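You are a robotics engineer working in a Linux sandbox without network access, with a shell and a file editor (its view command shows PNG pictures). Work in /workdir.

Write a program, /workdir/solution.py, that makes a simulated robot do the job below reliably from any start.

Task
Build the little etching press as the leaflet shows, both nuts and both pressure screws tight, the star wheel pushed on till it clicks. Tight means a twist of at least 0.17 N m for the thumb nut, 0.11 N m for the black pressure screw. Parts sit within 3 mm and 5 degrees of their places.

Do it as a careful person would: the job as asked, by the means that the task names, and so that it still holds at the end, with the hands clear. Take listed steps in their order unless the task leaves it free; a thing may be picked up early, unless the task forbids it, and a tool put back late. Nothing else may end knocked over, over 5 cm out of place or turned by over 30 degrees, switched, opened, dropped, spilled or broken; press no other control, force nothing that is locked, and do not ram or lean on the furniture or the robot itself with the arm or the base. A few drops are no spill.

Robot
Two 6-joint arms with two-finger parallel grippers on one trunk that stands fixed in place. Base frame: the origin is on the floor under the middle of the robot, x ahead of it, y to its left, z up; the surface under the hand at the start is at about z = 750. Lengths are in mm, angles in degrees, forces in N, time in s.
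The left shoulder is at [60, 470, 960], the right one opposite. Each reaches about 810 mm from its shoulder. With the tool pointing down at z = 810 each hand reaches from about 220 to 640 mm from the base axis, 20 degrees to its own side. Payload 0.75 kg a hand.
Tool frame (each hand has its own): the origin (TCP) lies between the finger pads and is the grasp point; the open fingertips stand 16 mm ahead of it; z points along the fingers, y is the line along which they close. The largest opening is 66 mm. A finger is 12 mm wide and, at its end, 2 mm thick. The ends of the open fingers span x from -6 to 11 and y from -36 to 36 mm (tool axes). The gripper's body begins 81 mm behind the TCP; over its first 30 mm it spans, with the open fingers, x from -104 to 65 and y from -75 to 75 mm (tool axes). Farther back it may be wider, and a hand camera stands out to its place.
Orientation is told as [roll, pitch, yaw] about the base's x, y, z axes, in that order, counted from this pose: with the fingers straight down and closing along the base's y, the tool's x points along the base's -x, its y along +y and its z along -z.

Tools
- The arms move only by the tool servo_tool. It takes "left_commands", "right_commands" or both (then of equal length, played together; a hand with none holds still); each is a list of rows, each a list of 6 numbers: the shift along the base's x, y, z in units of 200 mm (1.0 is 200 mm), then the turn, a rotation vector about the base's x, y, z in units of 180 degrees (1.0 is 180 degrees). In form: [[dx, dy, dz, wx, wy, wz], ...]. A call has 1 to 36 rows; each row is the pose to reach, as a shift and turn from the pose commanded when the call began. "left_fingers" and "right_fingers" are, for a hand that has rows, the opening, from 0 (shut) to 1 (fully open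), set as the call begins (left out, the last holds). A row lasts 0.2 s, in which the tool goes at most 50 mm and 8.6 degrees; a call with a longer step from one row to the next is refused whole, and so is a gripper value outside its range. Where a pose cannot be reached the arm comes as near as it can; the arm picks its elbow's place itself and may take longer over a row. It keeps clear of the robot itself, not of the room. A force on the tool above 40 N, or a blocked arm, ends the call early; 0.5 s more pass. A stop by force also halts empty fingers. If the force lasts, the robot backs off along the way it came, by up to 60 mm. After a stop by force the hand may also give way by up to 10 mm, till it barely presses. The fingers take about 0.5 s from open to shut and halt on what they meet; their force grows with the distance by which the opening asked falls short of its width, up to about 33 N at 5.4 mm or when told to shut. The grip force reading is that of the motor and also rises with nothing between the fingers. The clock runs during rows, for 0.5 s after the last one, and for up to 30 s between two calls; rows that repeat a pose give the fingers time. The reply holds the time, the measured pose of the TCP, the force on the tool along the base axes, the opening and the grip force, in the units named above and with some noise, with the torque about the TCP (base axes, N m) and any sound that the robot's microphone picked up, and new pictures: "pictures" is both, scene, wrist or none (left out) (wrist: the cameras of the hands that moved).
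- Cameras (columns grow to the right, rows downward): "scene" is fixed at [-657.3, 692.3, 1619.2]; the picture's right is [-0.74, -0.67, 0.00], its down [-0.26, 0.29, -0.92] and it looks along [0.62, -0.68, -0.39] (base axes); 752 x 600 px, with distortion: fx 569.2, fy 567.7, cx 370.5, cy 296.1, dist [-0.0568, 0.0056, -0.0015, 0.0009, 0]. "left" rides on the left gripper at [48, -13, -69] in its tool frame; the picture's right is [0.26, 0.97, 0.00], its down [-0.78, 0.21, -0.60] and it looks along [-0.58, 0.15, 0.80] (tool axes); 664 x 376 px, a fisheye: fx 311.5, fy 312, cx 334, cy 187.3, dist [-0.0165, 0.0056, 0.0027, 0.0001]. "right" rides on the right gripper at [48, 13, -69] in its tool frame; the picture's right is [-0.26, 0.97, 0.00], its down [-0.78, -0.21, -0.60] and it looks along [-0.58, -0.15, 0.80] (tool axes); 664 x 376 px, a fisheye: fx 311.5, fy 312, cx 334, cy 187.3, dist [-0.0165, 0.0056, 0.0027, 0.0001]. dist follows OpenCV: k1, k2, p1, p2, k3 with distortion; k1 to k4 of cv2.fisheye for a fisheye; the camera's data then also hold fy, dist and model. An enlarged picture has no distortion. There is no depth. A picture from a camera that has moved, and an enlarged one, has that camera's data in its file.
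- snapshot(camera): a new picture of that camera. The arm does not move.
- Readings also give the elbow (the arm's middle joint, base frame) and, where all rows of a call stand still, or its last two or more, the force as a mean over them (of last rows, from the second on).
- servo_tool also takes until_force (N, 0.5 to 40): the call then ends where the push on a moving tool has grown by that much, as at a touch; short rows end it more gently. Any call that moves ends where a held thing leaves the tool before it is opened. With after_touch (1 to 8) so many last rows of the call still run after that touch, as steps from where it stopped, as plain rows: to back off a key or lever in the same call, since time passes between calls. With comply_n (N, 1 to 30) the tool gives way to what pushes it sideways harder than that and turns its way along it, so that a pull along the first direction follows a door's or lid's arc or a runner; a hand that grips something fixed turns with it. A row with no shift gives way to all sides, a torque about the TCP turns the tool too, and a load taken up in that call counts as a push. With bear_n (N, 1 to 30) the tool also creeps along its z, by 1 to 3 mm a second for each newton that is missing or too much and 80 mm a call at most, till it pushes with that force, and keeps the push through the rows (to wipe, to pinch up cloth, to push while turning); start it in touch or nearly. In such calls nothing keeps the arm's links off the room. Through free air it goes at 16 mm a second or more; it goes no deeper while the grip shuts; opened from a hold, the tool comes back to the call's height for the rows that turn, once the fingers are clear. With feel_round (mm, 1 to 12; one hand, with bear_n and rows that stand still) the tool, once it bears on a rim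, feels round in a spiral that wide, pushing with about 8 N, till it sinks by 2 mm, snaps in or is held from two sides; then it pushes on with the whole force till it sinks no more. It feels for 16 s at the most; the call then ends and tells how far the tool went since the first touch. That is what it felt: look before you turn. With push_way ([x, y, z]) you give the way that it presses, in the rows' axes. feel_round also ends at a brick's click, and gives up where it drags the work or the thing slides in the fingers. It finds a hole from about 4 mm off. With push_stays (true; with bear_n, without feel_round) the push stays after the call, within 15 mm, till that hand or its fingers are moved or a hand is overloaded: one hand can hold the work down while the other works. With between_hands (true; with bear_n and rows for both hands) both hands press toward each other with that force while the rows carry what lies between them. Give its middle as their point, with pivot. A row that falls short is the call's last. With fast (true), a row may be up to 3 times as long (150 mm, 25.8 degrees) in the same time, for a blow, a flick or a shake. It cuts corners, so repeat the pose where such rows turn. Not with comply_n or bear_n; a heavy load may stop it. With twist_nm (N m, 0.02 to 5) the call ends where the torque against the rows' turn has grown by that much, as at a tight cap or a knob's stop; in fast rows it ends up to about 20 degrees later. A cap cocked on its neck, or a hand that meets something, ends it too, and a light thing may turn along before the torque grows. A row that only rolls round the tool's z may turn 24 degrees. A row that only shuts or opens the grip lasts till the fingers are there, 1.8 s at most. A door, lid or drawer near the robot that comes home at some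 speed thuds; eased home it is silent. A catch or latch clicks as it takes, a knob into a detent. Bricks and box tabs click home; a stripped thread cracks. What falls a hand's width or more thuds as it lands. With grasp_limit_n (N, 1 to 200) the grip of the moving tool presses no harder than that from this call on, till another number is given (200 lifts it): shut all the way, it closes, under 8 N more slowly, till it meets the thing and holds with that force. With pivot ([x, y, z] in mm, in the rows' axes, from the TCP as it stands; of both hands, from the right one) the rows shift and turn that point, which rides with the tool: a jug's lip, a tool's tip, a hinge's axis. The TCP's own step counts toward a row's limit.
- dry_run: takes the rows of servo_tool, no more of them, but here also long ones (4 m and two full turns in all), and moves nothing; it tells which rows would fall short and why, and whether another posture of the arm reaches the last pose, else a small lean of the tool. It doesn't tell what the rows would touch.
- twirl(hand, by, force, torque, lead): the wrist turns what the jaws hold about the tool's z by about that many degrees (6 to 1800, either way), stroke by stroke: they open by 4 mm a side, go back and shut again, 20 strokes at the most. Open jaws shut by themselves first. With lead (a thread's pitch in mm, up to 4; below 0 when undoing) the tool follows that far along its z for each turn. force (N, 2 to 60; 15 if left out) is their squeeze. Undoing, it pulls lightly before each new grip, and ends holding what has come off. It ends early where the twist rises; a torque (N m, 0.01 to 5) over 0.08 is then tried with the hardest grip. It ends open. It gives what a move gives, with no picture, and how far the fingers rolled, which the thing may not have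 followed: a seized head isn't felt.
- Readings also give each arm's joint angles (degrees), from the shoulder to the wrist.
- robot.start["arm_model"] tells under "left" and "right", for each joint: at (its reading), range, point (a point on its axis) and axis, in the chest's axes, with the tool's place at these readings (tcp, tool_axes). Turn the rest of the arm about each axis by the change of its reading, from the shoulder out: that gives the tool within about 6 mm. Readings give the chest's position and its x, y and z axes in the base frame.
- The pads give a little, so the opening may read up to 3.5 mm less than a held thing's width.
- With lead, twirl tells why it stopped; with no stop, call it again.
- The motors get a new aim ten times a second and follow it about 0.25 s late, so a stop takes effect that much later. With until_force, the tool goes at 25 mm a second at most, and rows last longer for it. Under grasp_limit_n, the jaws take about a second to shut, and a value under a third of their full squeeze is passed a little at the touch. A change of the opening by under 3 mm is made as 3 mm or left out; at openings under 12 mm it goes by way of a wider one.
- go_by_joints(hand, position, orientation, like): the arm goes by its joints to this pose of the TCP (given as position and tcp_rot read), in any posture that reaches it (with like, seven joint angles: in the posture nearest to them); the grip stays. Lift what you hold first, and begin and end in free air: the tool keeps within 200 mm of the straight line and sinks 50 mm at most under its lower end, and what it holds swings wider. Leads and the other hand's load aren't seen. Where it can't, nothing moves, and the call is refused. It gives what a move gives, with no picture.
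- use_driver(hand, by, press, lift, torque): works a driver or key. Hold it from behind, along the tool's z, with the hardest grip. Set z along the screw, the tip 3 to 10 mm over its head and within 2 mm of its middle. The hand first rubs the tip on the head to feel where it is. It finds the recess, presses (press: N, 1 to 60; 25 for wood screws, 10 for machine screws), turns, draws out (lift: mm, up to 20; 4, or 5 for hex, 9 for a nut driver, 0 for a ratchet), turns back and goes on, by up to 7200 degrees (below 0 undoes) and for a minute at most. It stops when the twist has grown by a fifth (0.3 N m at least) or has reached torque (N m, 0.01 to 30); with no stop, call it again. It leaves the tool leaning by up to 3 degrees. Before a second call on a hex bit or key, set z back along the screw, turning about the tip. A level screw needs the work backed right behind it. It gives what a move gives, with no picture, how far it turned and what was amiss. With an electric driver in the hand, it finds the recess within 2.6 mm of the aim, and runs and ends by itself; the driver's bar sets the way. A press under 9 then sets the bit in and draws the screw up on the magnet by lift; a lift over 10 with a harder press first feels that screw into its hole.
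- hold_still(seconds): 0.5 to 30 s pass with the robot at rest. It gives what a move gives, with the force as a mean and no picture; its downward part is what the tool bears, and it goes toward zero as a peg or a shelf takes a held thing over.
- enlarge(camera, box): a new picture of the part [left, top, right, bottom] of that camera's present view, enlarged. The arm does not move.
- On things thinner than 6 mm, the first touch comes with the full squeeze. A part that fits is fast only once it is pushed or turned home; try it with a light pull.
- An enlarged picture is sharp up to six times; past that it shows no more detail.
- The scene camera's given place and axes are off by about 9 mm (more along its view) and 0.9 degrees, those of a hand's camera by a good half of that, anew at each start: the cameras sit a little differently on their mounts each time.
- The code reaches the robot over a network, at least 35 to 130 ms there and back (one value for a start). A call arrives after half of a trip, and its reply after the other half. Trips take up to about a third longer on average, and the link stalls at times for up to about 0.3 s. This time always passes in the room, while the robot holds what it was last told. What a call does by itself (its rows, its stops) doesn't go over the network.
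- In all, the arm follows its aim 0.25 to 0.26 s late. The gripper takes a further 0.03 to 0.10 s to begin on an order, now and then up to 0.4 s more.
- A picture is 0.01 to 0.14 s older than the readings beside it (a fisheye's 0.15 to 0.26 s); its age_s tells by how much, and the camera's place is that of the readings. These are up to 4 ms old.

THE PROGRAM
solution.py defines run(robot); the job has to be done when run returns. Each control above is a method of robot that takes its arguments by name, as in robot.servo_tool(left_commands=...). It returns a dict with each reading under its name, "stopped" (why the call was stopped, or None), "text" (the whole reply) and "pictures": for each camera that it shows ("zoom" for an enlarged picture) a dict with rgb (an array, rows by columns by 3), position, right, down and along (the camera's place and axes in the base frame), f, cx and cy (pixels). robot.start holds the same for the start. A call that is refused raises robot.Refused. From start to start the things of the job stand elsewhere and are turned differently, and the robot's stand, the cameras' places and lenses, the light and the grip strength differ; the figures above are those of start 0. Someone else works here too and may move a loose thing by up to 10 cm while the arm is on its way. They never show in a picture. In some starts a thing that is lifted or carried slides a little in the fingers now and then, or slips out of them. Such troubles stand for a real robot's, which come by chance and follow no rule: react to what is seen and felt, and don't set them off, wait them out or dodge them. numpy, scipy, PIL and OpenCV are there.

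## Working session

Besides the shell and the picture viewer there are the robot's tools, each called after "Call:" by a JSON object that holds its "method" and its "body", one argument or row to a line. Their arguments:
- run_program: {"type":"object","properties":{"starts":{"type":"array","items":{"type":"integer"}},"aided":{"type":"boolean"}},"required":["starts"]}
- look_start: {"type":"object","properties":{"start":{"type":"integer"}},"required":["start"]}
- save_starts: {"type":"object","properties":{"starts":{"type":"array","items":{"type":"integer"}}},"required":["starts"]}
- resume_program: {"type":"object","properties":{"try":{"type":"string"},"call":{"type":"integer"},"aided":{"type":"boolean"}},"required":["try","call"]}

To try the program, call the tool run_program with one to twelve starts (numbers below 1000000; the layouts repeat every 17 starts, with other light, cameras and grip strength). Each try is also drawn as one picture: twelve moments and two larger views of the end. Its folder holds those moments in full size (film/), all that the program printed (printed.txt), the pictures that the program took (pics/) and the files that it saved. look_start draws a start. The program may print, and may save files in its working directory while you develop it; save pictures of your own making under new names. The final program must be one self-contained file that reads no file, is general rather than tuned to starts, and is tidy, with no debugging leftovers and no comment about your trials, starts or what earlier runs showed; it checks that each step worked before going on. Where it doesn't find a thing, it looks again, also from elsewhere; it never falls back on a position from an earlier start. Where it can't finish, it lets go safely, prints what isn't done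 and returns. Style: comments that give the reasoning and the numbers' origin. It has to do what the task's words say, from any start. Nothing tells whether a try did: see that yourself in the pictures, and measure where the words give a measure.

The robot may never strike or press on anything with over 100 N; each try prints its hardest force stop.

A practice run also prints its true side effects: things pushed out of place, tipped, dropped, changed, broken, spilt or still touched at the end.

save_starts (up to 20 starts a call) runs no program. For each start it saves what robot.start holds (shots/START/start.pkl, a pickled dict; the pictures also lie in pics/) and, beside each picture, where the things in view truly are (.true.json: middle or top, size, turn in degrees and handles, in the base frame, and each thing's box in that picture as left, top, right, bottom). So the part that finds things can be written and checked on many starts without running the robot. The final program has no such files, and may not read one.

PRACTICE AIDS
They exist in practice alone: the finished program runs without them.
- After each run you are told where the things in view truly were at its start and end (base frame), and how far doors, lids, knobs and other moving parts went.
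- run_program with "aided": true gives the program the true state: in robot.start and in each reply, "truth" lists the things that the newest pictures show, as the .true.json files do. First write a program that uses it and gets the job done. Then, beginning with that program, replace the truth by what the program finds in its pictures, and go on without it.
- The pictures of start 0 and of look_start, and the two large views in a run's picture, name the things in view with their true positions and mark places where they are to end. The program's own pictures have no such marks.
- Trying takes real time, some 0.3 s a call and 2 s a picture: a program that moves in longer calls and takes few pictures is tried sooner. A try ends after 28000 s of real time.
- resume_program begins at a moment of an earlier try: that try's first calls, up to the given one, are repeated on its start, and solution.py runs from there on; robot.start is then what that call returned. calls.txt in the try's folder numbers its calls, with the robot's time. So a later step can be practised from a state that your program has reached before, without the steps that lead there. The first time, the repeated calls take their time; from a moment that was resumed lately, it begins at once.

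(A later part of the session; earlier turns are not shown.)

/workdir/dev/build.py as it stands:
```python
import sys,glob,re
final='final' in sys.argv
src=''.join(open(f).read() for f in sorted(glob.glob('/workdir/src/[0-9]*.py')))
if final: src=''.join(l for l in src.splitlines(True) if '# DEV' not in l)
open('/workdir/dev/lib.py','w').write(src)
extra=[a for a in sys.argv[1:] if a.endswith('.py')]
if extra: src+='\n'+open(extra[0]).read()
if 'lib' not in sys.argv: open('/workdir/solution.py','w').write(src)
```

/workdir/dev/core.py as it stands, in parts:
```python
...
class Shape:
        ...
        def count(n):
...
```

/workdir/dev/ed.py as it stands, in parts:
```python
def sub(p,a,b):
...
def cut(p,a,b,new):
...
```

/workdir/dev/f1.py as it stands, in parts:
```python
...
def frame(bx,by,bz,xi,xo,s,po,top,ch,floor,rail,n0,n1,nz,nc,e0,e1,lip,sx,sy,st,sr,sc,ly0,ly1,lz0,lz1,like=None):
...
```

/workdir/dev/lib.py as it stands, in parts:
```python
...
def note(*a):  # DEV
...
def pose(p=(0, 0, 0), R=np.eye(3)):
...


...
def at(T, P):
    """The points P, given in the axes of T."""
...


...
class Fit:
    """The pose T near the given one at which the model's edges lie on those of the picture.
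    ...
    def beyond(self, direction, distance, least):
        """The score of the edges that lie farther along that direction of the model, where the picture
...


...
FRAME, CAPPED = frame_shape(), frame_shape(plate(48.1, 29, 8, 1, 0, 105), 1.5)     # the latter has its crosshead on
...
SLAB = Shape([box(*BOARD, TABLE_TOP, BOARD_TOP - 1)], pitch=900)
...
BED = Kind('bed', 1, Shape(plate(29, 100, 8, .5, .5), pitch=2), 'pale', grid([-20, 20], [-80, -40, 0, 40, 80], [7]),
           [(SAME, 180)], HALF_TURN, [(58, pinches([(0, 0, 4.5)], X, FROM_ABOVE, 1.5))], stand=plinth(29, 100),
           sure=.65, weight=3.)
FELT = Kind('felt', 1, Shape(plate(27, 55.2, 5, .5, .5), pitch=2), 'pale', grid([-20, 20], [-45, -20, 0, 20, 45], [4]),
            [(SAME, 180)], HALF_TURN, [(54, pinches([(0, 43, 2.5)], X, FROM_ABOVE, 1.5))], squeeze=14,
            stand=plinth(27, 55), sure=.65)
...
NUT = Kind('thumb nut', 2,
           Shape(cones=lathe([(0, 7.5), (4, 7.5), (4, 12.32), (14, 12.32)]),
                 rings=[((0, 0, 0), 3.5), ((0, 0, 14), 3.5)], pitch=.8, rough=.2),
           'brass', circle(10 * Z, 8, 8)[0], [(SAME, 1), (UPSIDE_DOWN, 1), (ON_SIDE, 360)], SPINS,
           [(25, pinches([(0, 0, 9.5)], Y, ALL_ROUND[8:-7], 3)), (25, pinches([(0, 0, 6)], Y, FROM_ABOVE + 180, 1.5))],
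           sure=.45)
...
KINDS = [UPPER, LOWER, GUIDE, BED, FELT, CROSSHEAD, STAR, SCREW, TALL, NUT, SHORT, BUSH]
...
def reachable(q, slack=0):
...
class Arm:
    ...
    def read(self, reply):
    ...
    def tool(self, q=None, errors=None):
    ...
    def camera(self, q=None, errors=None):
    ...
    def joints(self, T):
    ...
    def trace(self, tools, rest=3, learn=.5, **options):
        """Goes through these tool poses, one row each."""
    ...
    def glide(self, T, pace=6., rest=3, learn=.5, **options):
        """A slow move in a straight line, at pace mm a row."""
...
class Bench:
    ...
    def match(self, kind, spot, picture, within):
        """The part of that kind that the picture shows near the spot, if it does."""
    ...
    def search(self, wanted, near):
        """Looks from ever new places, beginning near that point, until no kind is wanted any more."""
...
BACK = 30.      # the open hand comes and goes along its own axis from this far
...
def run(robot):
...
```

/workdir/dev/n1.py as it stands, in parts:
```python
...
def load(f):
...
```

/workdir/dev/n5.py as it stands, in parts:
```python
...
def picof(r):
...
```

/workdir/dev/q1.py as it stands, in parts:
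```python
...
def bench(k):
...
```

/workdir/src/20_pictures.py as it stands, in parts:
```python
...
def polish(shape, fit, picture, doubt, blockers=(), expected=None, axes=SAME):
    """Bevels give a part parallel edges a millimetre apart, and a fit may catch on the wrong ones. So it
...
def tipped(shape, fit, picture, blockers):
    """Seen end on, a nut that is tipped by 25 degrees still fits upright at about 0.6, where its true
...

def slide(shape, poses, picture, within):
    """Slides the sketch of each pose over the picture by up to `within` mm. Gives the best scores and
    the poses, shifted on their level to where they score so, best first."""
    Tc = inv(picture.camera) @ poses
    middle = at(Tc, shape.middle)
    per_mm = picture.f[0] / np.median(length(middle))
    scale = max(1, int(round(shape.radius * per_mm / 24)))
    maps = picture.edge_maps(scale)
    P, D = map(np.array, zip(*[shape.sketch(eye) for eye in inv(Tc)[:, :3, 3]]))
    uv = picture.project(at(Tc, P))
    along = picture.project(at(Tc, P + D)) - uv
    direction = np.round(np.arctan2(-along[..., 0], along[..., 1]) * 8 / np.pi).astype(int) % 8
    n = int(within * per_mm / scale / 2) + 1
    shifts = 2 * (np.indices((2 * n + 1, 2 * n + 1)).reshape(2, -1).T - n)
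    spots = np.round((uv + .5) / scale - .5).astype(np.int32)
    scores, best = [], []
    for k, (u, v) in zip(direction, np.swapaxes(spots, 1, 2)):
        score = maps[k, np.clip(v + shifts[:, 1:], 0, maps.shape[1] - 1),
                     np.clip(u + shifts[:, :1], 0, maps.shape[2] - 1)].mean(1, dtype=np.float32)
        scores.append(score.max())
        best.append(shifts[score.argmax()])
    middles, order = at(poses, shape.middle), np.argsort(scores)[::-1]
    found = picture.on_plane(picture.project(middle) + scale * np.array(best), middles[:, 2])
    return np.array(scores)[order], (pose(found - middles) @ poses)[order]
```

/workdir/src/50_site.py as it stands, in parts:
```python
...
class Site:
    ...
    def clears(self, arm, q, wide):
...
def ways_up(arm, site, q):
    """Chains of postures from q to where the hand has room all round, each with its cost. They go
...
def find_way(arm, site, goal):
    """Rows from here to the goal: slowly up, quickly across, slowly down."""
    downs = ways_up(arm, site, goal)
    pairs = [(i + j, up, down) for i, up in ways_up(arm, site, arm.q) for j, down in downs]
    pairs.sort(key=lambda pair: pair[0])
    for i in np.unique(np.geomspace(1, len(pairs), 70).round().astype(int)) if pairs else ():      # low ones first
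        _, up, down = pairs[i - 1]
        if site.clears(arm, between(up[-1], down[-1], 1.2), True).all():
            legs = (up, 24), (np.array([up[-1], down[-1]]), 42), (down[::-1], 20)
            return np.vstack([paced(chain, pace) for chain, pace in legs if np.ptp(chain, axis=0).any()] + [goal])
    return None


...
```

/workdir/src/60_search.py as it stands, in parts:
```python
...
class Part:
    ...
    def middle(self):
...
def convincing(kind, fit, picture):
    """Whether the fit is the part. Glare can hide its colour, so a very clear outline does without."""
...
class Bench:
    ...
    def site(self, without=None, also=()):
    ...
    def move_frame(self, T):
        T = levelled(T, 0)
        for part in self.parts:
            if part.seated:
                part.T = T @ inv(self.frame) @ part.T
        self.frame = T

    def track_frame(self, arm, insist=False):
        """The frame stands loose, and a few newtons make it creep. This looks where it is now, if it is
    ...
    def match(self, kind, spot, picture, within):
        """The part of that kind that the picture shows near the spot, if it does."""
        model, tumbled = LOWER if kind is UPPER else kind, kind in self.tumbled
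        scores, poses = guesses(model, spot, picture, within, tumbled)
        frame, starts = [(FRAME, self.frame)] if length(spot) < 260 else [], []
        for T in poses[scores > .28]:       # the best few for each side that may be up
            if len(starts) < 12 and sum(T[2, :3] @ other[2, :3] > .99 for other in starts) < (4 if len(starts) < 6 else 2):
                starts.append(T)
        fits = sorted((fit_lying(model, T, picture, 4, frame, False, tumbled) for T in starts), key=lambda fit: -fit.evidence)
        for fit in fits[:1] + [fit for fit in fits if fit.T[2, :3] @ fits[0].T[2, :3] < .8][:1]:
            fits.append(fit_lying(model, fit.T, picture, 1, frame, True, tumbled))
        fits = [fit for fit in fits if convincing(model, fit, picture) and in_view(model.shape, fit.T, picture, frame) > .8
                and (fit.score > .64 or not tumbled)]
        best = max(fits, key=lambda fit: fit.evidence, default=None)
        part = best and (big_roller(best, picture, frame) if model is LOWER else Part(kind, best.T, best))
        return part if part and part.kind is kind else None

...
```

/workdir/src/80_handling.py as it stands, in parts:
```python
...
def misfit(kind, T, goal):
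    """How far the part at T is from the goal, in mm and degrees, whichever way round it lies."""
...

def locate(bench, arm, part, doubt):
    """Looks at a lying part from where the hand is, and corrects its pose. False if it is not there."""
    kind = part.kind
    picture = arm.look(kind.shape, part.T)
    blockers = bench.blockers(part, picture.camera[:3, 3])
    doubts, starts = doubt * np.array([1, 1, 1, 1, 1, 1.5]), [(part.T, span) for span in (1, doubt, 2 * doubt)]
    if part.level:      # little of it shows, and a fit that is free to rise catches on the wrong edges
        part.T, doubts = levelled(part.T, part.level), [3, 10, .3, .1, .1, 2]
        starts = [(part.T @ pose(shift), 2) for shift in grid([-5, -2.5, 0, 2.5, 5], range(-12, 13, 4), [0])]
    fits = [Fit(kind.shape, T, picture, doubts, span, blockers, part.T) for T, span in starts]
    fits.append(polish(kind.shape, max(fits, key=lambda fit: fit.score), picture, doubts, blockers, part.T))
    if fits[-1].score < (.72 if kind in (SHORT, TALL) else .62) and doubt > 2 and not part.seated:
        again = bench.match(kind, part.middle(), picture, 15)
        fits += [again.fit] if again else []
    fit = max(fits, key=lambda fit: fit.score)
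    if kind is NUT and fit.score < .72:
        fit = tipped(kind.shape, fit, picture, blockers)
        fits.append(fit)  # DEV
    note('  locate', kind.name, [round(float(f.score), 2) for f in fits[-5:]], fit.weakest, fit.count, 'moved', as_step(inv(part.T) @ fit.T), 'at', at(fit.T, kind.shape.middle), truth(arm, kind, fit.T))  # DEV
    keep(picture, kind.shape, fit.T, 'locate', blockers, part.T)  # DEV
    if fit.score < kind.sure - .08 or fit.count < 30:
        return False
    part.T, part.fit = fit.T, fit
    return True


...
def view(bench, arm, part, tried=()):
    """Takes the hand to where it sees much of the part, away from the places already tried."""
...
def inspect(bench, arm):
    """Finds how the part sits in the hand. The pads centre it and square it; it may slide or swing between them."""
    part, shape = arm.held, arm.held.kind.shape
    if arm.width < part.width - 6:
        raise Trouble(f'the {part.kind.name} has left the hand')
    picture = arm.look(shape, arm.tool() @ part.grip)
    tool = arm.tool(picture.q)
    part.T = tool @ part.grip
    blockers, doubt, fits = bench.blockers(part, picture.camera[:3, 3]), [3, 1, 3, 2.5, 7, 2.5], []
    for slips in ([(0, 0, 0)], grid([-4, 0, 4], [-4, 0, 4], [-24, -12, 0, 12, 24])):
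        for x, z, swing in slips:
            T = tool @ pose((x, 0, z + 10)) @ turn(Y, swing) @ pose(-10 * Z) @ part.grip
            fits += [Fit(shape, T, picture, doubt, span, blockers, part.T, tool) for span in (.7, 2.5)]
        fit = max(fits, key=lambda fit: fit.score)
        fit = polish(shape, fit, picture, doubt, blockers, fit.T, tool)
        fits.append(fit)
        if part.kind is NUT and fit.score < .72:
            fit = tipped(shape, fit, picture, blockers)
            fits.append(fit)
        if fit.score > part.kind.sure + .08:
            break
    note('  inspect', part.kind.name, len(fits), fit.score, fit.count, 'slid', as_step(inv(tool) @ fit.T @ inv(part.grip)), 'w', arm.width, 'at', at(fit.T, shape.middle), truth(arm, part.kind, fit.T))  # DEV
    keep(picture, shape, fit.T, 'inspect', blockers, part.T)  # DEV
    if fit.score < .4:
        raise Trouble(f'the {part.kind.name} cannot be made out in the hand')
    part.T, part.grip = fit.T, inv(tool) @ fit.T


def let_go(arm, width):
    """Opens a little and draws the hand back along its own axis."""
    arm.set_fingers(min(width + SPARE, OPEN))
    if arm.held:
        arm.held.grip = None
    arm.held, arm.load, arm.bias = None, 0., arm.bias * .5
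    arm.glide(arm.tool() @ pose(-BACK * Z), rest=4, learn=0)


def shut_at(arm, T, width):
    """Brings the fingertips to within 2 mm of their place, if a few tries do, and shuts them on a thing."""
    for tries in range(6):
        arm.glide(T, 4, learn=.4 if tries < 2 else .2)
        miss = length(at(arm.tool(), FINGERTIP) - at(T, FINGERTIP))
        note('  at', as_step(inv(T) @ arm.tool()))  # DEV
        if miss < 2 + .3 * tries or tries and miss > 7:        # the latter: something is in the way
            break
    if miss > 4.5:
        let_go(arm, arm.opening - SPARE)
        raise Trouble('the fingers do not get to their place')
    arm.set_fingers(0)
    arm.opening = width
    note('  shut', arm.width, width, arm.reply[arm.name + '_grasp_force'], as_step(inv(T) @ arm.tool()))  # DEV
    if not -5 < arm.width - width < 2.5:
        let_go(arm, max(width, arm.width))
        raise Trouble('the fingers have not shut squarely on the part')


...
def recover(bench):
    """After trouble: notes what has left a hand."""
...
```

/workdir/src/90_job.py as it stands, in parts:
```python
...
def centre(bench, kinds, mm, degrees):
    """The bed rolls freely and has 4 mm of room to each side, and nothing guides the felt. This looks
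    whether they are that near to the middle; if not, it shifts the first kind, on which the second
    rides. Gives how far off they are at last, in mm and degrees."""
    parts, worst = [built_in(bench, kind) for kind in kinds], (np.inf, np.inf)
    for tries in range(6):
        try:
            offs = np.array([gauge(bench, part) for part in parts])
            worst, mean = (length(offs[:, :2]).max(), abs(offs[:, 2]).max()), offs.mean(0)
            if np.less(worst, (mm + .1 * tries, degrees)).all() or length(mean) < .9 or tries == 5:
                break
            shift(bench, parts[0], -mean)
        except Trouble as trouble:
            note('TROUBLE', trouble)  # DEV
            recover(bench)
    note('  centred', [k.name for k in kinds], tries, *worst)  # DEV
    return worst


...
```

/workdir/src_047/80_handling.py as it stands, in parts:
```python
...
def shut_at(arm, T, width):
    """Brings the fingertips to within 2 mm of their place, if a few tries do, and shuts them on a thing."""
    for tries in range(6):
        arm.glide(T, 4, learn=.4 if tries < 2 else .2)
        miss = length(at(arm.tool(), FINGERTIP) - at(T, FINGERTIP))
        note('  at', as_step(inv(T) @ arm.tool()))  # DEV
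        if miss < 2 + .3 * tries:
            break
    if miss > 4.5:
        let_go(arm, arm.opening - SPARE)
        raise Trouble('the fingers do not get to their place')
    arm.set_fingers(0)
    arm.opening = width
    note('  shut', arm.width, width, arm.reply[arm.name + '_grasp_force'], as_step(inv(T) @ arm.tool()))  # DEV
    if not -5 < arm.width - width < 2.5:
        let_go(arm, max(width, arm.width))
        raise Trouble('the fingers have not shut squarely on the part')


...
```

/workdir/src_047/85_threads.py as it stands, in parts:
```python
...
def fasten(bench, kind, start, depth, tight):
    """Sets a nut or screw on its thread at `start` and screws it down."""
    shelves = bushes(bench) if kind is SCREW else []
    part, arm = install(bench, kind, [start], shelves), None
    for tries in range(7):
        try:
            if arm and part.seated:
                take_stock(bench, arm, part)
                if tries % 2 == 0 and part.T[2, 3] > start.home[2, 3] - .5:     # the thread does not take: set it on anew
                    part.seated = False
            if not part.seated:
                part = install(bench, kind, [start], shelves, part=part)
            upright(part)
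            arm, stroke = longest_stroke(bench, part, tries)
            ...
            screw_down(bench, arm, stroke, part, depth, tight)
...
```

```bash
cd /workdir; cat > /tmp/t4.py <<'E'
import re,glob,numpy as np,collections
D=collections.defaultdict(list)
for d in sorted(glob.glob('/workdir/runs/04[78]_start*')):
    L=[l for l in open(d+'/notes.txt').read().split('\n') if 'pic ' not in l]
    for i,l in enumerate(L):
        m=re.match(r'\d+\|   seated (\S+) (\S+)',l)
        if m:
            k=re.search(r'locate (.*?) \[.* at \[(.*?)\]',L[i-1]);D[k[1]].append((float(m[1]),float(m[2]),float(k[2].split()[2]),int(d.split('start')[1])))
for k,v in D.items():
    v=np.array(v);o=v[np.argsort(-v[:,0])[:4]]
    print(k,len(v),'mm med %.1f'%np.median(v[:,0]),'deg med %.1f max %.1f'%(np.median(v[:,1]),v[:,1].max()),'z %.1f sd %.1f'%(np.median(v[:,2]),v[:,2].std()),'worst',[(float(a),int(s)) for a,_,_,s in o])
E
python /tmp/t4.py; for k in 87 88 89 90 99 100 101; do echo "== $k"; grep -h "TROUBLE\|no way\|dry run" runs/048_start$k/notes.txt | cut -d'|' -f2 | cut -c1-70 | sed 's/\[.*//' | sort | uniq -c; done
```

```text
short bearing block 48 mm med 0.6 deg med 1.1 max 3.8 z 18.2 sd 0.4 worst [(1.32, 77), (1.23, 88), (1.22, 84), (1.07, 75)]
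lower roller 24 mm med 0.7 deg med 0.2 max 1.0 z 28.2 sd 0.7 worst [(2.7, 92), (1.85, 84), (1.67, 89), (1.6, 90)]
guide roller 46 mm med 0.8 deg med 0.2 max 1.0 z 35.0 sd 0.3 worst [(1.63, 78), (1.6, 89), (1.59, 81), (1.57, 80)]
bed 24 mm med 1.4 deg med 0.5 max 18.1 z 46.0 sd 0.7 worst [(6.6, 70), (3.0, 80), (2.01, 78), (1.96, 84)]
felt 23 mm med 2.1 deg med 0.9 max 1.7 z 55.2 sd 1.5 worst [(4.77, 94), (3.17, 81), (2.84, 90), (2.66, 74)]
long-shafted roller 24 mm med 1.0 deg med 0.2 max 0.6 z 70.4 sd 0.3 worst [(2.67, 70), (2.45, 71), (1.63, 81), (1.59, 90)]
tall bearing block 46 mm med 0.5 deg med 0.7 max 3.1 z 87.5 sd 0.4 worst [(1.54, 76), (1.35, 95), (1.28, 98), (1.23, 78)]
crosshead 22 mm med 0.5 deg med 0.4 max 3.4 z 109.2 sd 0.2 worst [(1.19, 71), (0.76, 88), (0.7, 89), (0.69, 75)]
thumb nut 42 mm med 0.7 deg med 0.5 max 1.2 z 126.1 sd 0.3 worst [(1.85, 84), (1.31, 86), (1.29, 78), (1.11, 71)]
pressure screw 38 mm med 1.8 deg med 0.2 max 1.6 z 134.1 sd 0.5 worst [(9.05, 70), (2.14, 99), (2.13, 84), (2.11, 78)]
== 87
      1  TROUBLE the left arm was stopped: stopped in row 16 (left hand): the 
      1  TROUBLE the pressure screw lies otherwise than was planned for
      1  TROUBLE the right arm was stopped: stopped in row 18 (right hand): th
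== 88
      1  TROUBLE the bed lies otherwise than was planned for
      1  TROUBLE the right arm was stopped: stopped in row 5 (right hand): the
      1  TROUBLE the short bearing block is not where it was
      1  TROUBLE the tall bearing block lies otherwise than was planned for
== 89
      1  TROUBLE the left arm was stopped: stopped in row 5 (left hand): the h
== 90
      1  TROUBLE the fingers do not get to their place
== 99
      1  TROUBLE the felt is not where it was
      1  TROUBLE the fingers do not get to their place
      2  TROUBLE the thumb nut does not go in
      1  TROUBLE the thumb nut is not where it was
== 100
== 101
      3  TROUBLE the fingers do not get to their place
      1  TROUBLE the fingers have not shut squarely on the part
```

```bash
cd /workdir; for k in 87 88 89; do grep -h -B7 -A3 "was stopped" runs/048_start$k/notes.txt | grep -v " pic " | cut -c1-330; echo; done; grep -h -B8 -A8 "bed lies otherwise" runs/048_start88/notes.txt | grep -v " pic " | cut -c1-250
```

```text
98|   near 7 [-0.18  0.05  1.07  0.12  0.16  0.24]
98|   at [ 0.1   0.47  0.12 -0.01  0.13 -0.21]
98|   shut 17.5 18.8 33.3 [ 0.23  0.2   0.19  0.09  0.12 -0.21]
98|   lifted 26.0 [-1.02 -0.85  0.41]
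98|   inspect short bearing block 3 0.89 378 slid [ 0.61  0.09 -0.14  2.03  0.57  1.71] w 17.5 at [-160.64  276.86   26.93] TRUE [-161  277   27] yaw 104.0 tilt 0
99| put [2.4] True [39.    0.   28.18] lean 37.14
99| TROUBLE the left arm was stopped: stopped in row 16 (left hand): the held thing left the tool; the commanded pose is now the measured one
101| identify [-89.28 130.27   5.  ] [('thumb', (0.55, 39)), ('short', (0.8, 226))]
101|   adopt short bearing block [-88.11 128.63   0.77] 0.8 226 []
102| plan short bearing block [-132.17   88.82    1.84] take [0.   3.77] finish [2.83 6.02] direct [4.05  inf] best [4.05  inf]
--
139|   near 7 [ 0.58 -0.17 -0.9  -0.09  0.18  0.12]
139|   at [ 0.67 -0.59 -0.52  0.13  0.46 -0.01]
139|   shut 57.4 58.0 33.4 [ 0.57 -0.39 -0.32  0.13  0.46 -0.11]
139|   lifted 26.0 [0.33 0.04 2.33]
139|   inspect crosshead 3 0.84 776 slid [ 1.05 -0.24 -0.41  0.01  0.11  0.13] w 57.4 at [ -55.11 -294.93   32.87] TRUE [ -55 -295   32] yaw -90.0 tilt 0
139| put [inf, 6.1] False [-140. -230.   -5.] lean 0.35
139| TROUBLE the right arm was stopped: stopped in row 18 (right hand): the held thing left the tool; the commanded pose is now the measured one
140| identify [ -95.3  -266.83    5.  ] [('cross', None)]
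141| identify [ -89.67 -266.62    5.  ] [('cross', (0.75, 438))]
141|   adopt crosshead [ -94.56 -266.35    4.9 ] 0.75 438 []

144|   near 7 [ 0.86 -0.06  1.59  0.26  0.15 -0.2 ]
144|   at [ 0.15  0.07 -0.57  0.07  0.05  0.19]
144|   shut 57.4 58.0 32.9 [ 0.05 -0.12 -0.37 -0.04  0.04  0.09]
144|   lifted 26.0 [0.94 0.56 0.44]
145|   inspect crosshead 3 0.83 855 slid [-0.29 -0.76  0.06 -0.05 -0.18 -0.17] w 57.4 at [ -55.51 -296.4    33.87] TRUE [ -56 -297   34] yaw -90.0 tilt 0
145| put [0.0] True [ -0.07   0.01 105.  ] lean 0.23
145| TROUBLE the right arm was stopped: stopped in row 5 (right hand): the held thing left the tool; the commanded pose is now the measured one
145| identify [ -51.21 -292.01    5.  ] [('cross', (0.84, 449))]
145|   adopt crosshead [ -56.49 -296.69    8.23] 0.84 449 []
145| plan crosshead [ -56.49 -296.69    8.23] take [inf  0.] finish [inf  0.] direct [inf  0.] best [inf  0.]

98|   locate bed [0.76, 0.76, 0.76, 0.76] 0.33 526 moved [0.1  0.39 0.58 0.11 0.13 0.01] at [ 54.91 281.76   7.1 ] TRUE [ 55 280   8] yaw -90.0 tilt 0
98|   near 7 [ 0.08 -0.9  -1.29  0.2  -0.18  0.05]
98|   at [-1.87  1.63  2.77 -0.65 -0.49 -0.16]
98|   at [-0.36  0.94  3.78 -0.23  0.13  0.09]
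98|   at [ 0.43  0.8   0.23 -0.32  0.02  0.13]
98|   shut 57.5 58.0 32.9 [ 0.12 -0.02 -0.27 -0.04 -0.08  0.22]
98| TROUBLE the left arm was stopped: stopped in row 5 (left hand): the held thing left the tool; the commanded pose is now the measured one
98| adrift False [-0.01 -0.42 -0.22 -0.12 -0.02  0.  ]
100| identify [ 62.67 297.08 -10.73] [('long-', None), ('lower', None), ('guide', None), ('bed', (0.81, 1007)), ('felt', None)]
100|   adopt bed [ 55.23 283.18   6.75] 0.81 1007 []

120| SAVED left guide roller 6 446 t 639.2 609.3 MB 226
120| plan bed [ 55.7  320.54   8.22] take [ 0. inf] finish [0.25 0.  ] direct [0.51  inf] best [0.51  inf]
120| take left bed lean 30.31 t 639.2
120|   locate bed [0.58, 0.58, 0.73, 0.73] 0.72 517 moved [-0.59 -8.81 -0.79  0.98  0.3   0.23] at [ 55.11 311.66   7.48] TRUE [ 55 280   8] yaw -90.0 tilt 0
120|   near 20 [ 0.69  0.41 -0.48 -0.13  0.21 -0.26]
120|   locate bed [0.64, 0.64, 0.63, 0.7] 0.67 538 moved [-0.11 -5.42  0.2  -0.85  0.02  0.06] at [ 55.01 306.29   7.62] TRUE [ 55 280   8] yaw -90.0 tilt 0
120| TROUBLE the bed lies otherwise than was planned for
121| plan bed [ 55.01 306.29   7.62] take [ 0. inf] finish [0.25 0.  ] direct [1.01  inf] best [1.01  inf]
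121| take left bed lean 30.18 t 648.5
121|   locate bed [0.84, 0.84, 0.84, 0.84] 0.88 503 moved [-0.14  0.17  1.    0.4  -0.64 -0.01] at [ 54.83 306.43   8.62] TRUE [ 55 280   8] yaw -90.0 tilt 0
121|   near 20 [ 0.33 -0.86  0.32  0.08 -0.01  0.18]
121|   locate bed [0.79, 0.79, 0.79, 0.79] 0.81 520 moved [ 0.05  0.02 -0.24 -0.17 -0.44  0.07] at [ 54.85 306.47   8.39] TRUE [ 55 280   8] yaw -90.0 tilt 0
121|   near 7 [-1.16  3.31 -0.46 -0.51  0.02  0.  ]
```

```bash
cd /workdir; grep -h "adopt bed" runs/04[78]_start*/notes.txt | cut -c1-120 | awk '{printf "%s %s %s %s %s %s %s; ", $4,$5,$6,$7,$8,$9,$10}'; echo; grep -h -B3 -A2 "adopt bed" runs/048_start88/notes.txt | cut -c1-200; awk '/take left bed lean 30.18/{f=1} f' runs/048_start88/notes.txt | head -32 | cut -c1-220
```

```text
[ 56.64 281.62 0.31] 0.89 1010 []; [ 54.34 279.72 6.1 ] 0.86 935; [ 55.63 280.47 7.67] 0.92 1413 ['bed']; [ 3.33 126.71 8.19] 0.68 628 []; [ 55.06 279.96 6.49] 0.88 899 []; [ 84.84 116.97 -1.49] 0.66 724 []; [ 84.01 -11.63 -7.01] 0.82 1029 []; [ 92.08 -71.4 16.29] 0.72 850 ['pressure; [ 30.06 107.75 54.87] 0.92 1226 []; [ 55.86 281.65 3.04] 0.9 751 []; [ 55.77 280.04 8.56] 0.92 1340 ['bed']; [ 54.26 280.42 7.94] 0.9 933 []; [ 54.73 279.06 7.59] 0.92 1028 []; [ 54.96 280.2 7. ] 0.89 922; [ 55.05 281.86 4.51] 0.93 978 []; [ 54.82 279.98 7.89] 0.82 803 []; [ 54.82 280.41 8.06] 0.83 819 []; [ 54.97 281.15 8.03] 0.84 847 []; [ 55.95 278.78 8.16] 0.76 1046 []; [ 54.48 279.38 5.97] 0.87 730 []; [ 55.35 281.72 3.43] 0.92 1028 []; [ 54.75 279.79 8.41] 0.87 1230 ['bed']; [ 53.97 280.84 5.95] 0.81 1072 []; [ 54.92 279.35 6.57] 0.91 816 []; [ 55.7 320.54 8.22] 0.69 773 []; [ 54.64 280.27 6.18] 0.9 930 []; [ 55.23 283.18 6.75] 0.81 1007 []; [ 55.31 279.72 5.49] 0.89 1154 []; [ 54.73 281.21 7.47] 0.91 950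 []; [ 55.42 279.72 7.88] 0.87 1117 []; [-170.58 -52.46 -10.03] 0.66 634 [] ; [ 55.83 281.52 5.4 ] 0.89 1093; [ 55.22 278.05 5.19] 0.89 1228 []; [ 54.88 279.84 6.69] 0.91 953 []; [ 54.98 279.32 7.19] 0.86 941 []; 
13| identify [-151.23  339.95    5.  ] [('thumb', None), ('short', (0.85, 226))]
13|   adopt short bearing block [-152.11  340.47    1.59] 0.85 226 []
13| identify [ 40.57 327.93  25.35] [('long-', None), ('lower', None), ('guide', None), ('bed', (0.69, 773)), ('felt', None)]
13|   adopt bed [ 55.7  320.54   8.22] 0.69 773 []
14| identify [ 63.57 567.6    5.  ] [('star ', None), ('press', None)]
17| identify [-76.33 354.01   8.06] [('long-', None), ('lower', None), ('guide', (0.7, 139)), ('bed', None), ('felt', None)]
121| take left bed lean 30.18 t 648.5
121|   locate bed [0.84, 0.84, 0.84, 0.84] 0.88 503 moved [-0.14  0.17  1.    0.4  -0.64 -0.01] at [ 54.83 306.43   8.62] TRUE [ 55 280   8] yaw -90.0 tilt 0
121|      pic 59
121|   near 20 [ 0.33 -0.86  0.32  0.08 -0.01  0.18]
121|   locate bed [0.79, 0.79, 0.79, 0.79] 0.81 520 moved [ 0.05  0.02 -0.24 -0.17 -0.44  0.07] at [ 54.85 306.47   8.39] TRUE [ 55 280   8] yaw -90.0 tilt 0
121|      pic 60
121|   near 7 [-1.16  3.31 -0.46 -0.51  0.02  0.  ]
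121|   at [-0.15 -0.43 -1.04  0.03  0.02  0.07]
121|   shut 57.8 58.0 33.6 [-0.03 -0.83 -1.    0.18  0.01 -0.01]
121|   lifted 26.0 [ 2.23 -0.12  3.82]
122|   inspect bed 94 0.73 436 slid [-0.8  -0.31 -0.27  0.95 -0.   -0.69] w 57.8 at [ 51.51 305.35  30.9 ] TRUE [ 51 280  31] yaw -90.0 tilt 1
122|      pic 61
122| put [inf, inf, 0.5, 0.5] True [-0.24 57.74 42.4 ] lean 30.0
124|   inspect bed 94 0.64 438 slid [ 0.06 -0.7   0.2  -1.23  0.19  0.56] w 57.8 at [ -2.73  56.26 148.5 ] TRUE [ -3  31 148] yaw -90.0 tilt 1
124|      pic 62
124|   track [0.0, 0.0] 0 [-0.23 -0.26  0.    0.    0.    0.01] TRUE [ 0  0 60] yaw -90.0 tilt 0
124|      pic 63
124|     in 93.0 [0.87 0.67 2.08] [-0.27 -0.17  0.16] [-9.6  9.7 -4.5]
124|     in 90.0 [ 0.88 -0.16  3.3 ] [-0.37 -0.18  0.07] [-6.1  6.9 -2.4]
124|     in 87.5 [ 0.36 -0.34  0.07] [-0.18 -0.09 -0.07] [ 3.5 -1.5 -0.1]
124|     in 77.0 [ 0.76 -0.11  0.91] [ 0.04 -0.26 -0.03] [ 2.1 -1.5 -0.8]
124|     in 55.0 [ 0.84 -0.15  0.48] [ 0.06 -0.37  0.02] [ 1.8 -3.1  0. ]
124|     in 33.0 [ 0.36 -0.22  0.58] [-0.02 -0.22  0.02] [-1.9  1.5  0.4]
124|     in 11.0 [ 0.73 -0.25  2.04] [ 0.   -0.23  0.29] [ 1.  -0.9 -0.1]
124|     in 0.3 [-0.17 -0.19  0.34] [ 0.01 -0.07 -0.06] [ 2.3 -2.2 -0.3]
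124|   inspect bed 3 0.83 447 slid [-0.78 -1.19  0.92 -1.93 -0.15  1.41] w 57.8 at [-0.33 55.38 46.6 ] TRUE [ 0 31 47] yaw -90.0 tilt 1
124|      pic 64
124|   track [0.76, 0.76] 569 [-0.35  0.09 -0.01  0.01 -0.05  0.05] TRUE none
124|      pic 65
124|   locate bed [0.83, 0.83, 0.83, 0.83] 0.86 525 moved [ 0.51 -0.24  0.21 -0.22 -0.7  -0.32] at [ 0.06 57.87 46.61] TRUE [ 0 31 46] yaw -90.0 tilt 0
124|      pic 66
124|   seated 0.55 0.8
```

```bash
cd /workdir/dev; python build.py lib; cat > n10.py <<'E'
from n5 import *
import time,glob,os
SH={k.name:k.shape for k in KINDS};SH.update(FRAME=FRAME,CAPPED=CAPPED,SLAB=SLAB)
np.set_printoptions(precision=1)
def end_shows(shape, fit):
    return max(fit.beyond(way, shape.corners[:, 1].max() - 1, 20) for way in (Y, -Y))
def lengthwise(shape, fit, picture, blockers):
    fits = [Fit(shape, fit.T @ pose(y * Y), picture, [3, 10, 2, 1, 1, 1], 3, blockers) for y in range(-48, 49, 4)]
    return max([fit] + [f for f in fits if end_shows(shape, f) > .5], key=lambda f: f.evidence)
def go(run):
    D=fits(run);L=open(f'/workdir/runs/{run}/notes.txt').read().split('\n');n=0
    for i,l in enumerate(L):
        if 'gauge' in l and 'plan' not in l: pass
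        m=re.search(r'(locate|inspect) (bed|felt) (\[.*?\]|\d+) .*TRUE \[(.*?)\] yaw \S+ tilt (\d+)',l)
        if not m or m[3].count(',')>3 and '0.0' in m[3]: continue
        t=np.array(m[4].split(),float);t=t+.5*np.sign(t)
        r=D[int(re.search(r'pic (\d+)',L[i+1])[1])];p=picof(r);bl=[(SH[s],T) for s,T in r[5]];s=SH[m[2]]
        if abs(t[1])<8 and abs(t[0])<9 and t[2]<56: continue
        T0=r[4];f0=Fit(s,T0,p,[.2]*6,1,bl);t0=time.time();n+=1
        e0=np.linalg.norm((at(f0.T,s.middle)-t)[:2])
        if end_shows(s,f0)>.5:
            if e0>3: print(run[-5:],r[0],m[1],m[2],'END BUT OFF',e0.round(1),round(f0.score,2),round(end_shows(s,f0),2))
            continue
        f=lengthwise(s,f0,p,bl)
        g=lambda f:'%.2f %4d end %.2f %s'%(f.score,f.evidence,end_shows(s,f),at(f.T,s.middle)-t)
        if e0>3 or f is not f0: print(run[-5:],r[0],m[1][:3],m[2],'|',g(f0),'|',g(f) if f is not f0 else '','%.1f'%(time.time()-t0))
        else: N.append(1)
N=[]
for d in sorted(glob.glob('/workdir/runs/04[78]_start*')): go(os.path.basename(d))
print(len(N))
E
python n10.py
```

```text
art70 48 ins bed | 0.61  251 end 0.00 [ 0.1 -3.7 -1.2] |  0.5
art70 50 ins bed | 0.68  303 end 0.01 [ 0.  -7.1 -1.3] |  0.5
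art70 52 ins bed | 0.71  307 end 0.02 [ -0.5 -14.4  -2.1] |  0.5
art70 54 ins bed | 0.73  306 end 0.08 [ -0.1 -19.   -1.7] |  0.5
art70 56 ins bed | 0.72  285 end 0.05 [ -0.2 -24.2  -0.5] |  0.5
art70 58 ins bed | 0.73  297 end 0.02 [ -0.7 -25.1  -2.6] |  0.5
art70 60 ins bed | 0.74  285 end 0.03 [  0.3 -29.5  -0.4] |  0.5
art70 62 loc bed | 0.45  132 end 0.41 [  0.5 -58.1  15.1] |  0.5
art70 63 locate bed END BUT OFF 73.3 0.47 0.86
art70 64 loc bed | 0.61  481 end 0.26 [  0.7 -55.4  12.5] | 0.79  989 end 0.62 [  0.7 -12.6  -1.2] 0.9
art70 65 loc bed | 0.46  106 end 0.09 [  4.7   8.3 -16.6] |  0.3
art70 66 loc bed | 0.39   68 end 0.06 [  5.6   7.6 -18.8] |  0.3
art70 67 loc bed | 0.69  586 end 0.12 [  2.6   7.9 -12.9] | 0.77  708 end 0.64 [ 2.6 -6.8 -7.9] 0.7
art70 74 inspect bed END BUT OFF 11.5 0.84 0.87
art70 76 loc bed | 0.89  559 end 0.45 [ 0.5 -0.6 -0.4] | 0.90  626 end 0.95 [  0.5 -16.8  -0.4] 0.6
art70 78 locate bed END BUT OFF 17.0 0.9 0.93
art76 43 ins bed | 0.69  307 end 0.01 [-0.3 -3.2 -0.5] |  0.4
art78 43 inspect bed END BUT OFF 3.4 0.77 0.56
art80 43 inspect bed END BUT OFF 3.7 0.8 0.62
art80 50 inspect bed END BUT OFF 3.1 0.8 0.57
art80 52 inspect bed END BUT OFF 3.1 0.87 0.64
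art81 48 ins bed | 0.59  229 end 0.00 [-1.  -3.9 -0.9] |  0.3
art81 49 ins bed | 0.65  262 end 0.00 [ 0.3 -9.  -1.7] |  0.5
art81 51 ins bed | 0.60  213 end 0.03 [ -0.  -14.2  -1.2] |  0.5
art81 53 ins bed | 0.74  315 end 0.03 [  0.2 -12.9  -2. ] |  0.5
art81 55 ins bed | 0.75  326 end 0.05 [  0.2 -11.8  -1.6] |  0.6
art81 57 loc bed | 0.72  384 end 0.05 [  0.3 -14.3  -0.7] |  0.5
rt100 43 inspect bed END BUT OFF 3.2 0.85 0.93
art88 57 locate bed END BUT OFF 31.1 0.72 0.7
art88 58 locate bed END BUT OFF 25.7 0.69 0.71
art88 59 loc bed | 0.84  543 end 0.03 [-0.7 25.9  0.1] | 0.85  645 end 0.71 [-0.6 -2.9  0.1] 0.3
art88 60 loc bed | 0.79  508 end 0.06 [-0.7 26.  -0.1] | 0.82  627 end 0.76 [-0.4 -1.5  0. ] 0.3
art88 61 ins bed | 0.72  362 end 0.07 [ 0.  24.9 -0.6] | 0.79  472 end 0.91 [ 0.  -0.4 -0.7] 0.3
art88 62 ins bed | 0.63  290 end 0.02 [ 0.8 24.8 -0. ] |  0.5
art88 64 ins bed | 0.83  480 end 0.12 [-0.3 23.9 -0.9] | 0.89  575 end 0.68 [-0.2  0.  -0.6] 0.6
art88 66 loc bed | 0.83  556 end 0.10 [ 0.1 26.4  0.1] | 0.88  705 end 0.78 [-0.1  0.2  0.1] 0.6
art88 68 loc bed | 0.83  570 end 0.12 [ 0.1 23.5  0.2] | 0.87  705 end 0.79 [ 0.  -0.7  0.3] 0.6
art88 70 locate bed END BUT OFF 10.4 0.79 0.62
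art89 54 locate bed END BUT OFF 3.2 0.83 0.94
art89 57 ins bed | 0.60  245 end 0.00 [ 0.8  3.2 -2.1] |  0.4
art89 58 ins bed | 0.67  305 end 0.00 [-0.9  3.9 -1.6] |  0.5
art89 71 locate felt END BUT OFF 6.9 0.68 0.58
art89 72 locate felt END BUT OFF 5.8 0.72 0.53
61
```

```bash
cd /workdir/dev; cat > /tmp/e.py <<'E'
from ed import *
sub('20_pictures.py','''def slide(shape, poses, picture, within):''','''def end_score(shape, fit):
    """How clearly the fit of a plate has found one of its two ends."""
    return max(fit.beyond(way, shape.corners[:, 1].max() - 1, 20) for way in (Y, -Y))


def lengthwise(shape, fit, picture, blockers):
    """The long edges of a plate fit wherever it is along them. This seeks the place where an end fits too."""
    fits = [Fit(shape, fit.T @ pose(y * Y), picture, [3, 10, 2, 1, 1, 1], 3, blockers) for y in range(-48, 49, 4)]
    return max([fit] + [other for other in fits if end_score(shape, other) > .6], key=lambda other: other.evidence)


def slide(shape, poses, picture, within):''')
sub('60_search.py','''        fits = [fit for fit in fits if convincing(model''','''        if kind in (BED, FELT) and fits:
            fits.append(lengthwise(kind.shape, max(fits, key=lambda fit: fit.evidence), picture, frame))
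        fits = [fit for fit in fits if convincing(model''')
sub('80_handling.py','''def locate(bench''','''def second_thought(kind, fit, picture, blockers):
    """Tries to better a fit in the two cases in which a wrong one scores well."""
    if kind is NUT and fit.score < .72:
        return tipped(kind.shape, fit, picture, blockers)
    if kind in (BED, FELT) and end_score(kind.shape, fit) < .3:
        return lengthwise(kind.shape, fit, picture, blockers)
    return fit


def locate(bench''')
sub('80_handling.py','''    if kind is NUT and fit.score < .72:
        fit = tipped(kind.shape, fit, picture, blockers)
        fits.append(fit)  # DEV
    note(''','''    if not part.level:
        fit = second_thought(kind, fit, picture, blockers)
        fits.append(fit)  # DEV
    note(''')
sub('80_handling.py','''        fit = polish(shape, fit, picture, doubt, blockers, fit.T, tool)
        fits.append(fit)
        if part.kind is NUT and fit.score < .72:
            fit = tipped(shape, fit, picture, blockers)
            fits.append(fit)
''','''        fit = second_thought(part.kind, polish(shape, fit, picture, doubt, blockers, fit.T, tool), picture, blockers)
        fits.append(fit)
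''')
sub('80_handling.py','''    for tries in range(6):
        arm.glide(T, 4''','''    for tries in range(8):
        arm.glide(T, 4''')
sub('80_handling.py','''        if miss < 2 + .3 * tries or tries and miss > 7:        # the latter: something is in the way
''','''        if miss < 2 + .3 * tries:
''')
sub('80_handling.py','''    """Opens a little and draws the hand back along its own axis."""''','''    """Opens a little and draws the hand back along its own axis, as far as the arm reaches."""''')
sub('80_handling.py','''    arm.glide(arm.tool() @ pose(-BACK * Z), rest=4, learn=0)
''','''    line = arm.tool() @ pose(-np.outer(np.arange(5, BACK + 1, 5), Z))
    q = arm.joints(line)
    line = line[np.cumprod(reachable(q, 4) & (abs(np.diff([arm.q, *q], axis=0)).max(1) < 30)) > 0]
    if len(line):
        arm.trace(line, rest=4, learn=0)
''')
cut('80_handling.py','''    if part.seated:
        note('  seated\'''','''def recover(''','''    if part.seated and not sits(bench, part, home, places.within):     # a second look, from elsewhere
        part.seated = view(bench, arm, part, [arm.camera()[:3, 3]]) and bench.track_frame(arm) \\
            and locate(bench, arm, part, 2) and sits(bench, part, home, places.within)
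    return part.seated


''')
sub('80_handling.py','''def put(bench''','''def sits(bench, part, home, within):
    """Whether the part is within so many mm and degrees of its home in the frame. Nothing can sit lower
    than its seat, so up to 2 mm of that count as the picture's error."""
    goal = bench.frame @ home
    low = np.clip((at(goal, part.kind.shape.middle) - part.middle())[2], 0, 2)
    note('  seated', *misfit(part.kind, pose(low * Z) @ part.T, goal))  # DEV
    return np.less(misfit(part.kind, pose(low * Z) @ part.T, goal), within).all()


def put(bench''')
sub('90_job.py','''    end = part.kind.shape.corners[:, 1].max() - 1
''','')
sub('90_job.py','''max(part.fit.beyond(way, end, 20) for way in (Y, -Y)) > .5''','''end_score(part.kind.shape, part.fit) > .5''')
sub('50_site.py','''def find_way(arm, site, goal):
    """Rows from here to the goal: slowly up, quickly across, slowly down."""
    downs = ways_up(arm, site, goal)
    pairs = [(i + j, up, down) for i, up in ways_up(arm, site, arm.q) for j, down in downs]''','''def ways_out(arm, site):
    """The ways up from where the hand is. If there are none, as when it has come to rest just inside a
    margin, it first takes the least step that opens one."""
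    here = arm.tool()
    steps = [pose(mm * way) @ here for mm in (5, 12, 25) for way in (-here[:3, 2], Z, -np.sign(here[1, 3]) * Y, -X)]
    for q in [arm.q, *arm.joints(np.array(steps))]:
        ways = ways_up(arm, site, q) if abs(q - arm.q).max() < 25 else []
        if ways:
            return [(cost, np.vstack([arm.q, chain])) for cost, chain in ways]
    return []


def find_way(arm, site, goal):
    """Rows from here to the goal: slowly up, quickly across, slowly down."""
    downs = ways_up(arm, site, goal)
    pairs = [(i + j, up, down) for i, up in ways_out(arm, site) for j, down in downs]''')
sub('50_site.py','''    costs = np.where(site.clears(arm, q, True), -outward, np.inf)''','''    costs = np.where(site.clears(arm, q, True) & site.clears(arm, q + side * np.eye(6)[0] * 2, True), -outward, np.inf)''')
sub('50_site.py','''    outward = np.array([25, 10, -5, -20, -35]).repeat(2)
    q = np.array([[np.sign(arm.shoulder[1, 3]) * a,''','''    side, outward = np.sign(arm.shoulder[1, 3]), np.array([25, 10, -5, -20, -35]).repeat(2)
    q = np.array([[side * a,''')
sub('85_threads.py','for tries in range(7):','for tries in range(12):')
E
PYTHONPATH=. python /tmp/e.py && python build.py && python lint.py; cat > /tmp/t.py <<'E'
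from n1 import *
b=load('/workdir/runs/048_start95/s11.pkl')
a=b.arms[1];site=b.site();a.q=np.array([4.52,-15.41,110.14,0.05,80.26,-77.94])
print(len(ways_up(a,site,a.q)),len(ways_out(a,site)),find_way(a,site,np.array([43.07,44.23,78.35,-4.53,51.03,52.09]))[:4])
E
PYTHONPATH=.:$PYTHONPATH python /tmp/t.py; grep -n "def between" -A5 ../src/10_geometry.py; for k in 10 5; do timeout 280 python sim.py $k 1 2>&1 | tail -4 | cut -c1-200; done
```

```text
0 15 [[  5.4 -15.3 110.1  -0.   80.3 -77.1]
 [  5.8 -15.3 110.1  -0.   80.3 -76.6]
 [  7.4 -12.8 108.7  -0.2  79.  -71.1]
 [ 10.6  -7.9 106.   -0.6  76.5 -60. ]]
75:def between(a, b, pitch):
76-    """Points from a to b, both included, at most pitch apart."""
77-    a, b = np.asarray(a, float), np.asarray(b, float)
78-    return np.linspace(a, b, int(length(b - a) / pitch) + 2)
79-
80-
10 1 (505, 150) OK t 2186 cpu 26 takes 20 [152, 324, 152, 320, 'F16'] {}
5 1 (555, 0) OK t 2579 cpu 27 takes 22 [68, 116, 56, 112, 'F16'] {}
```

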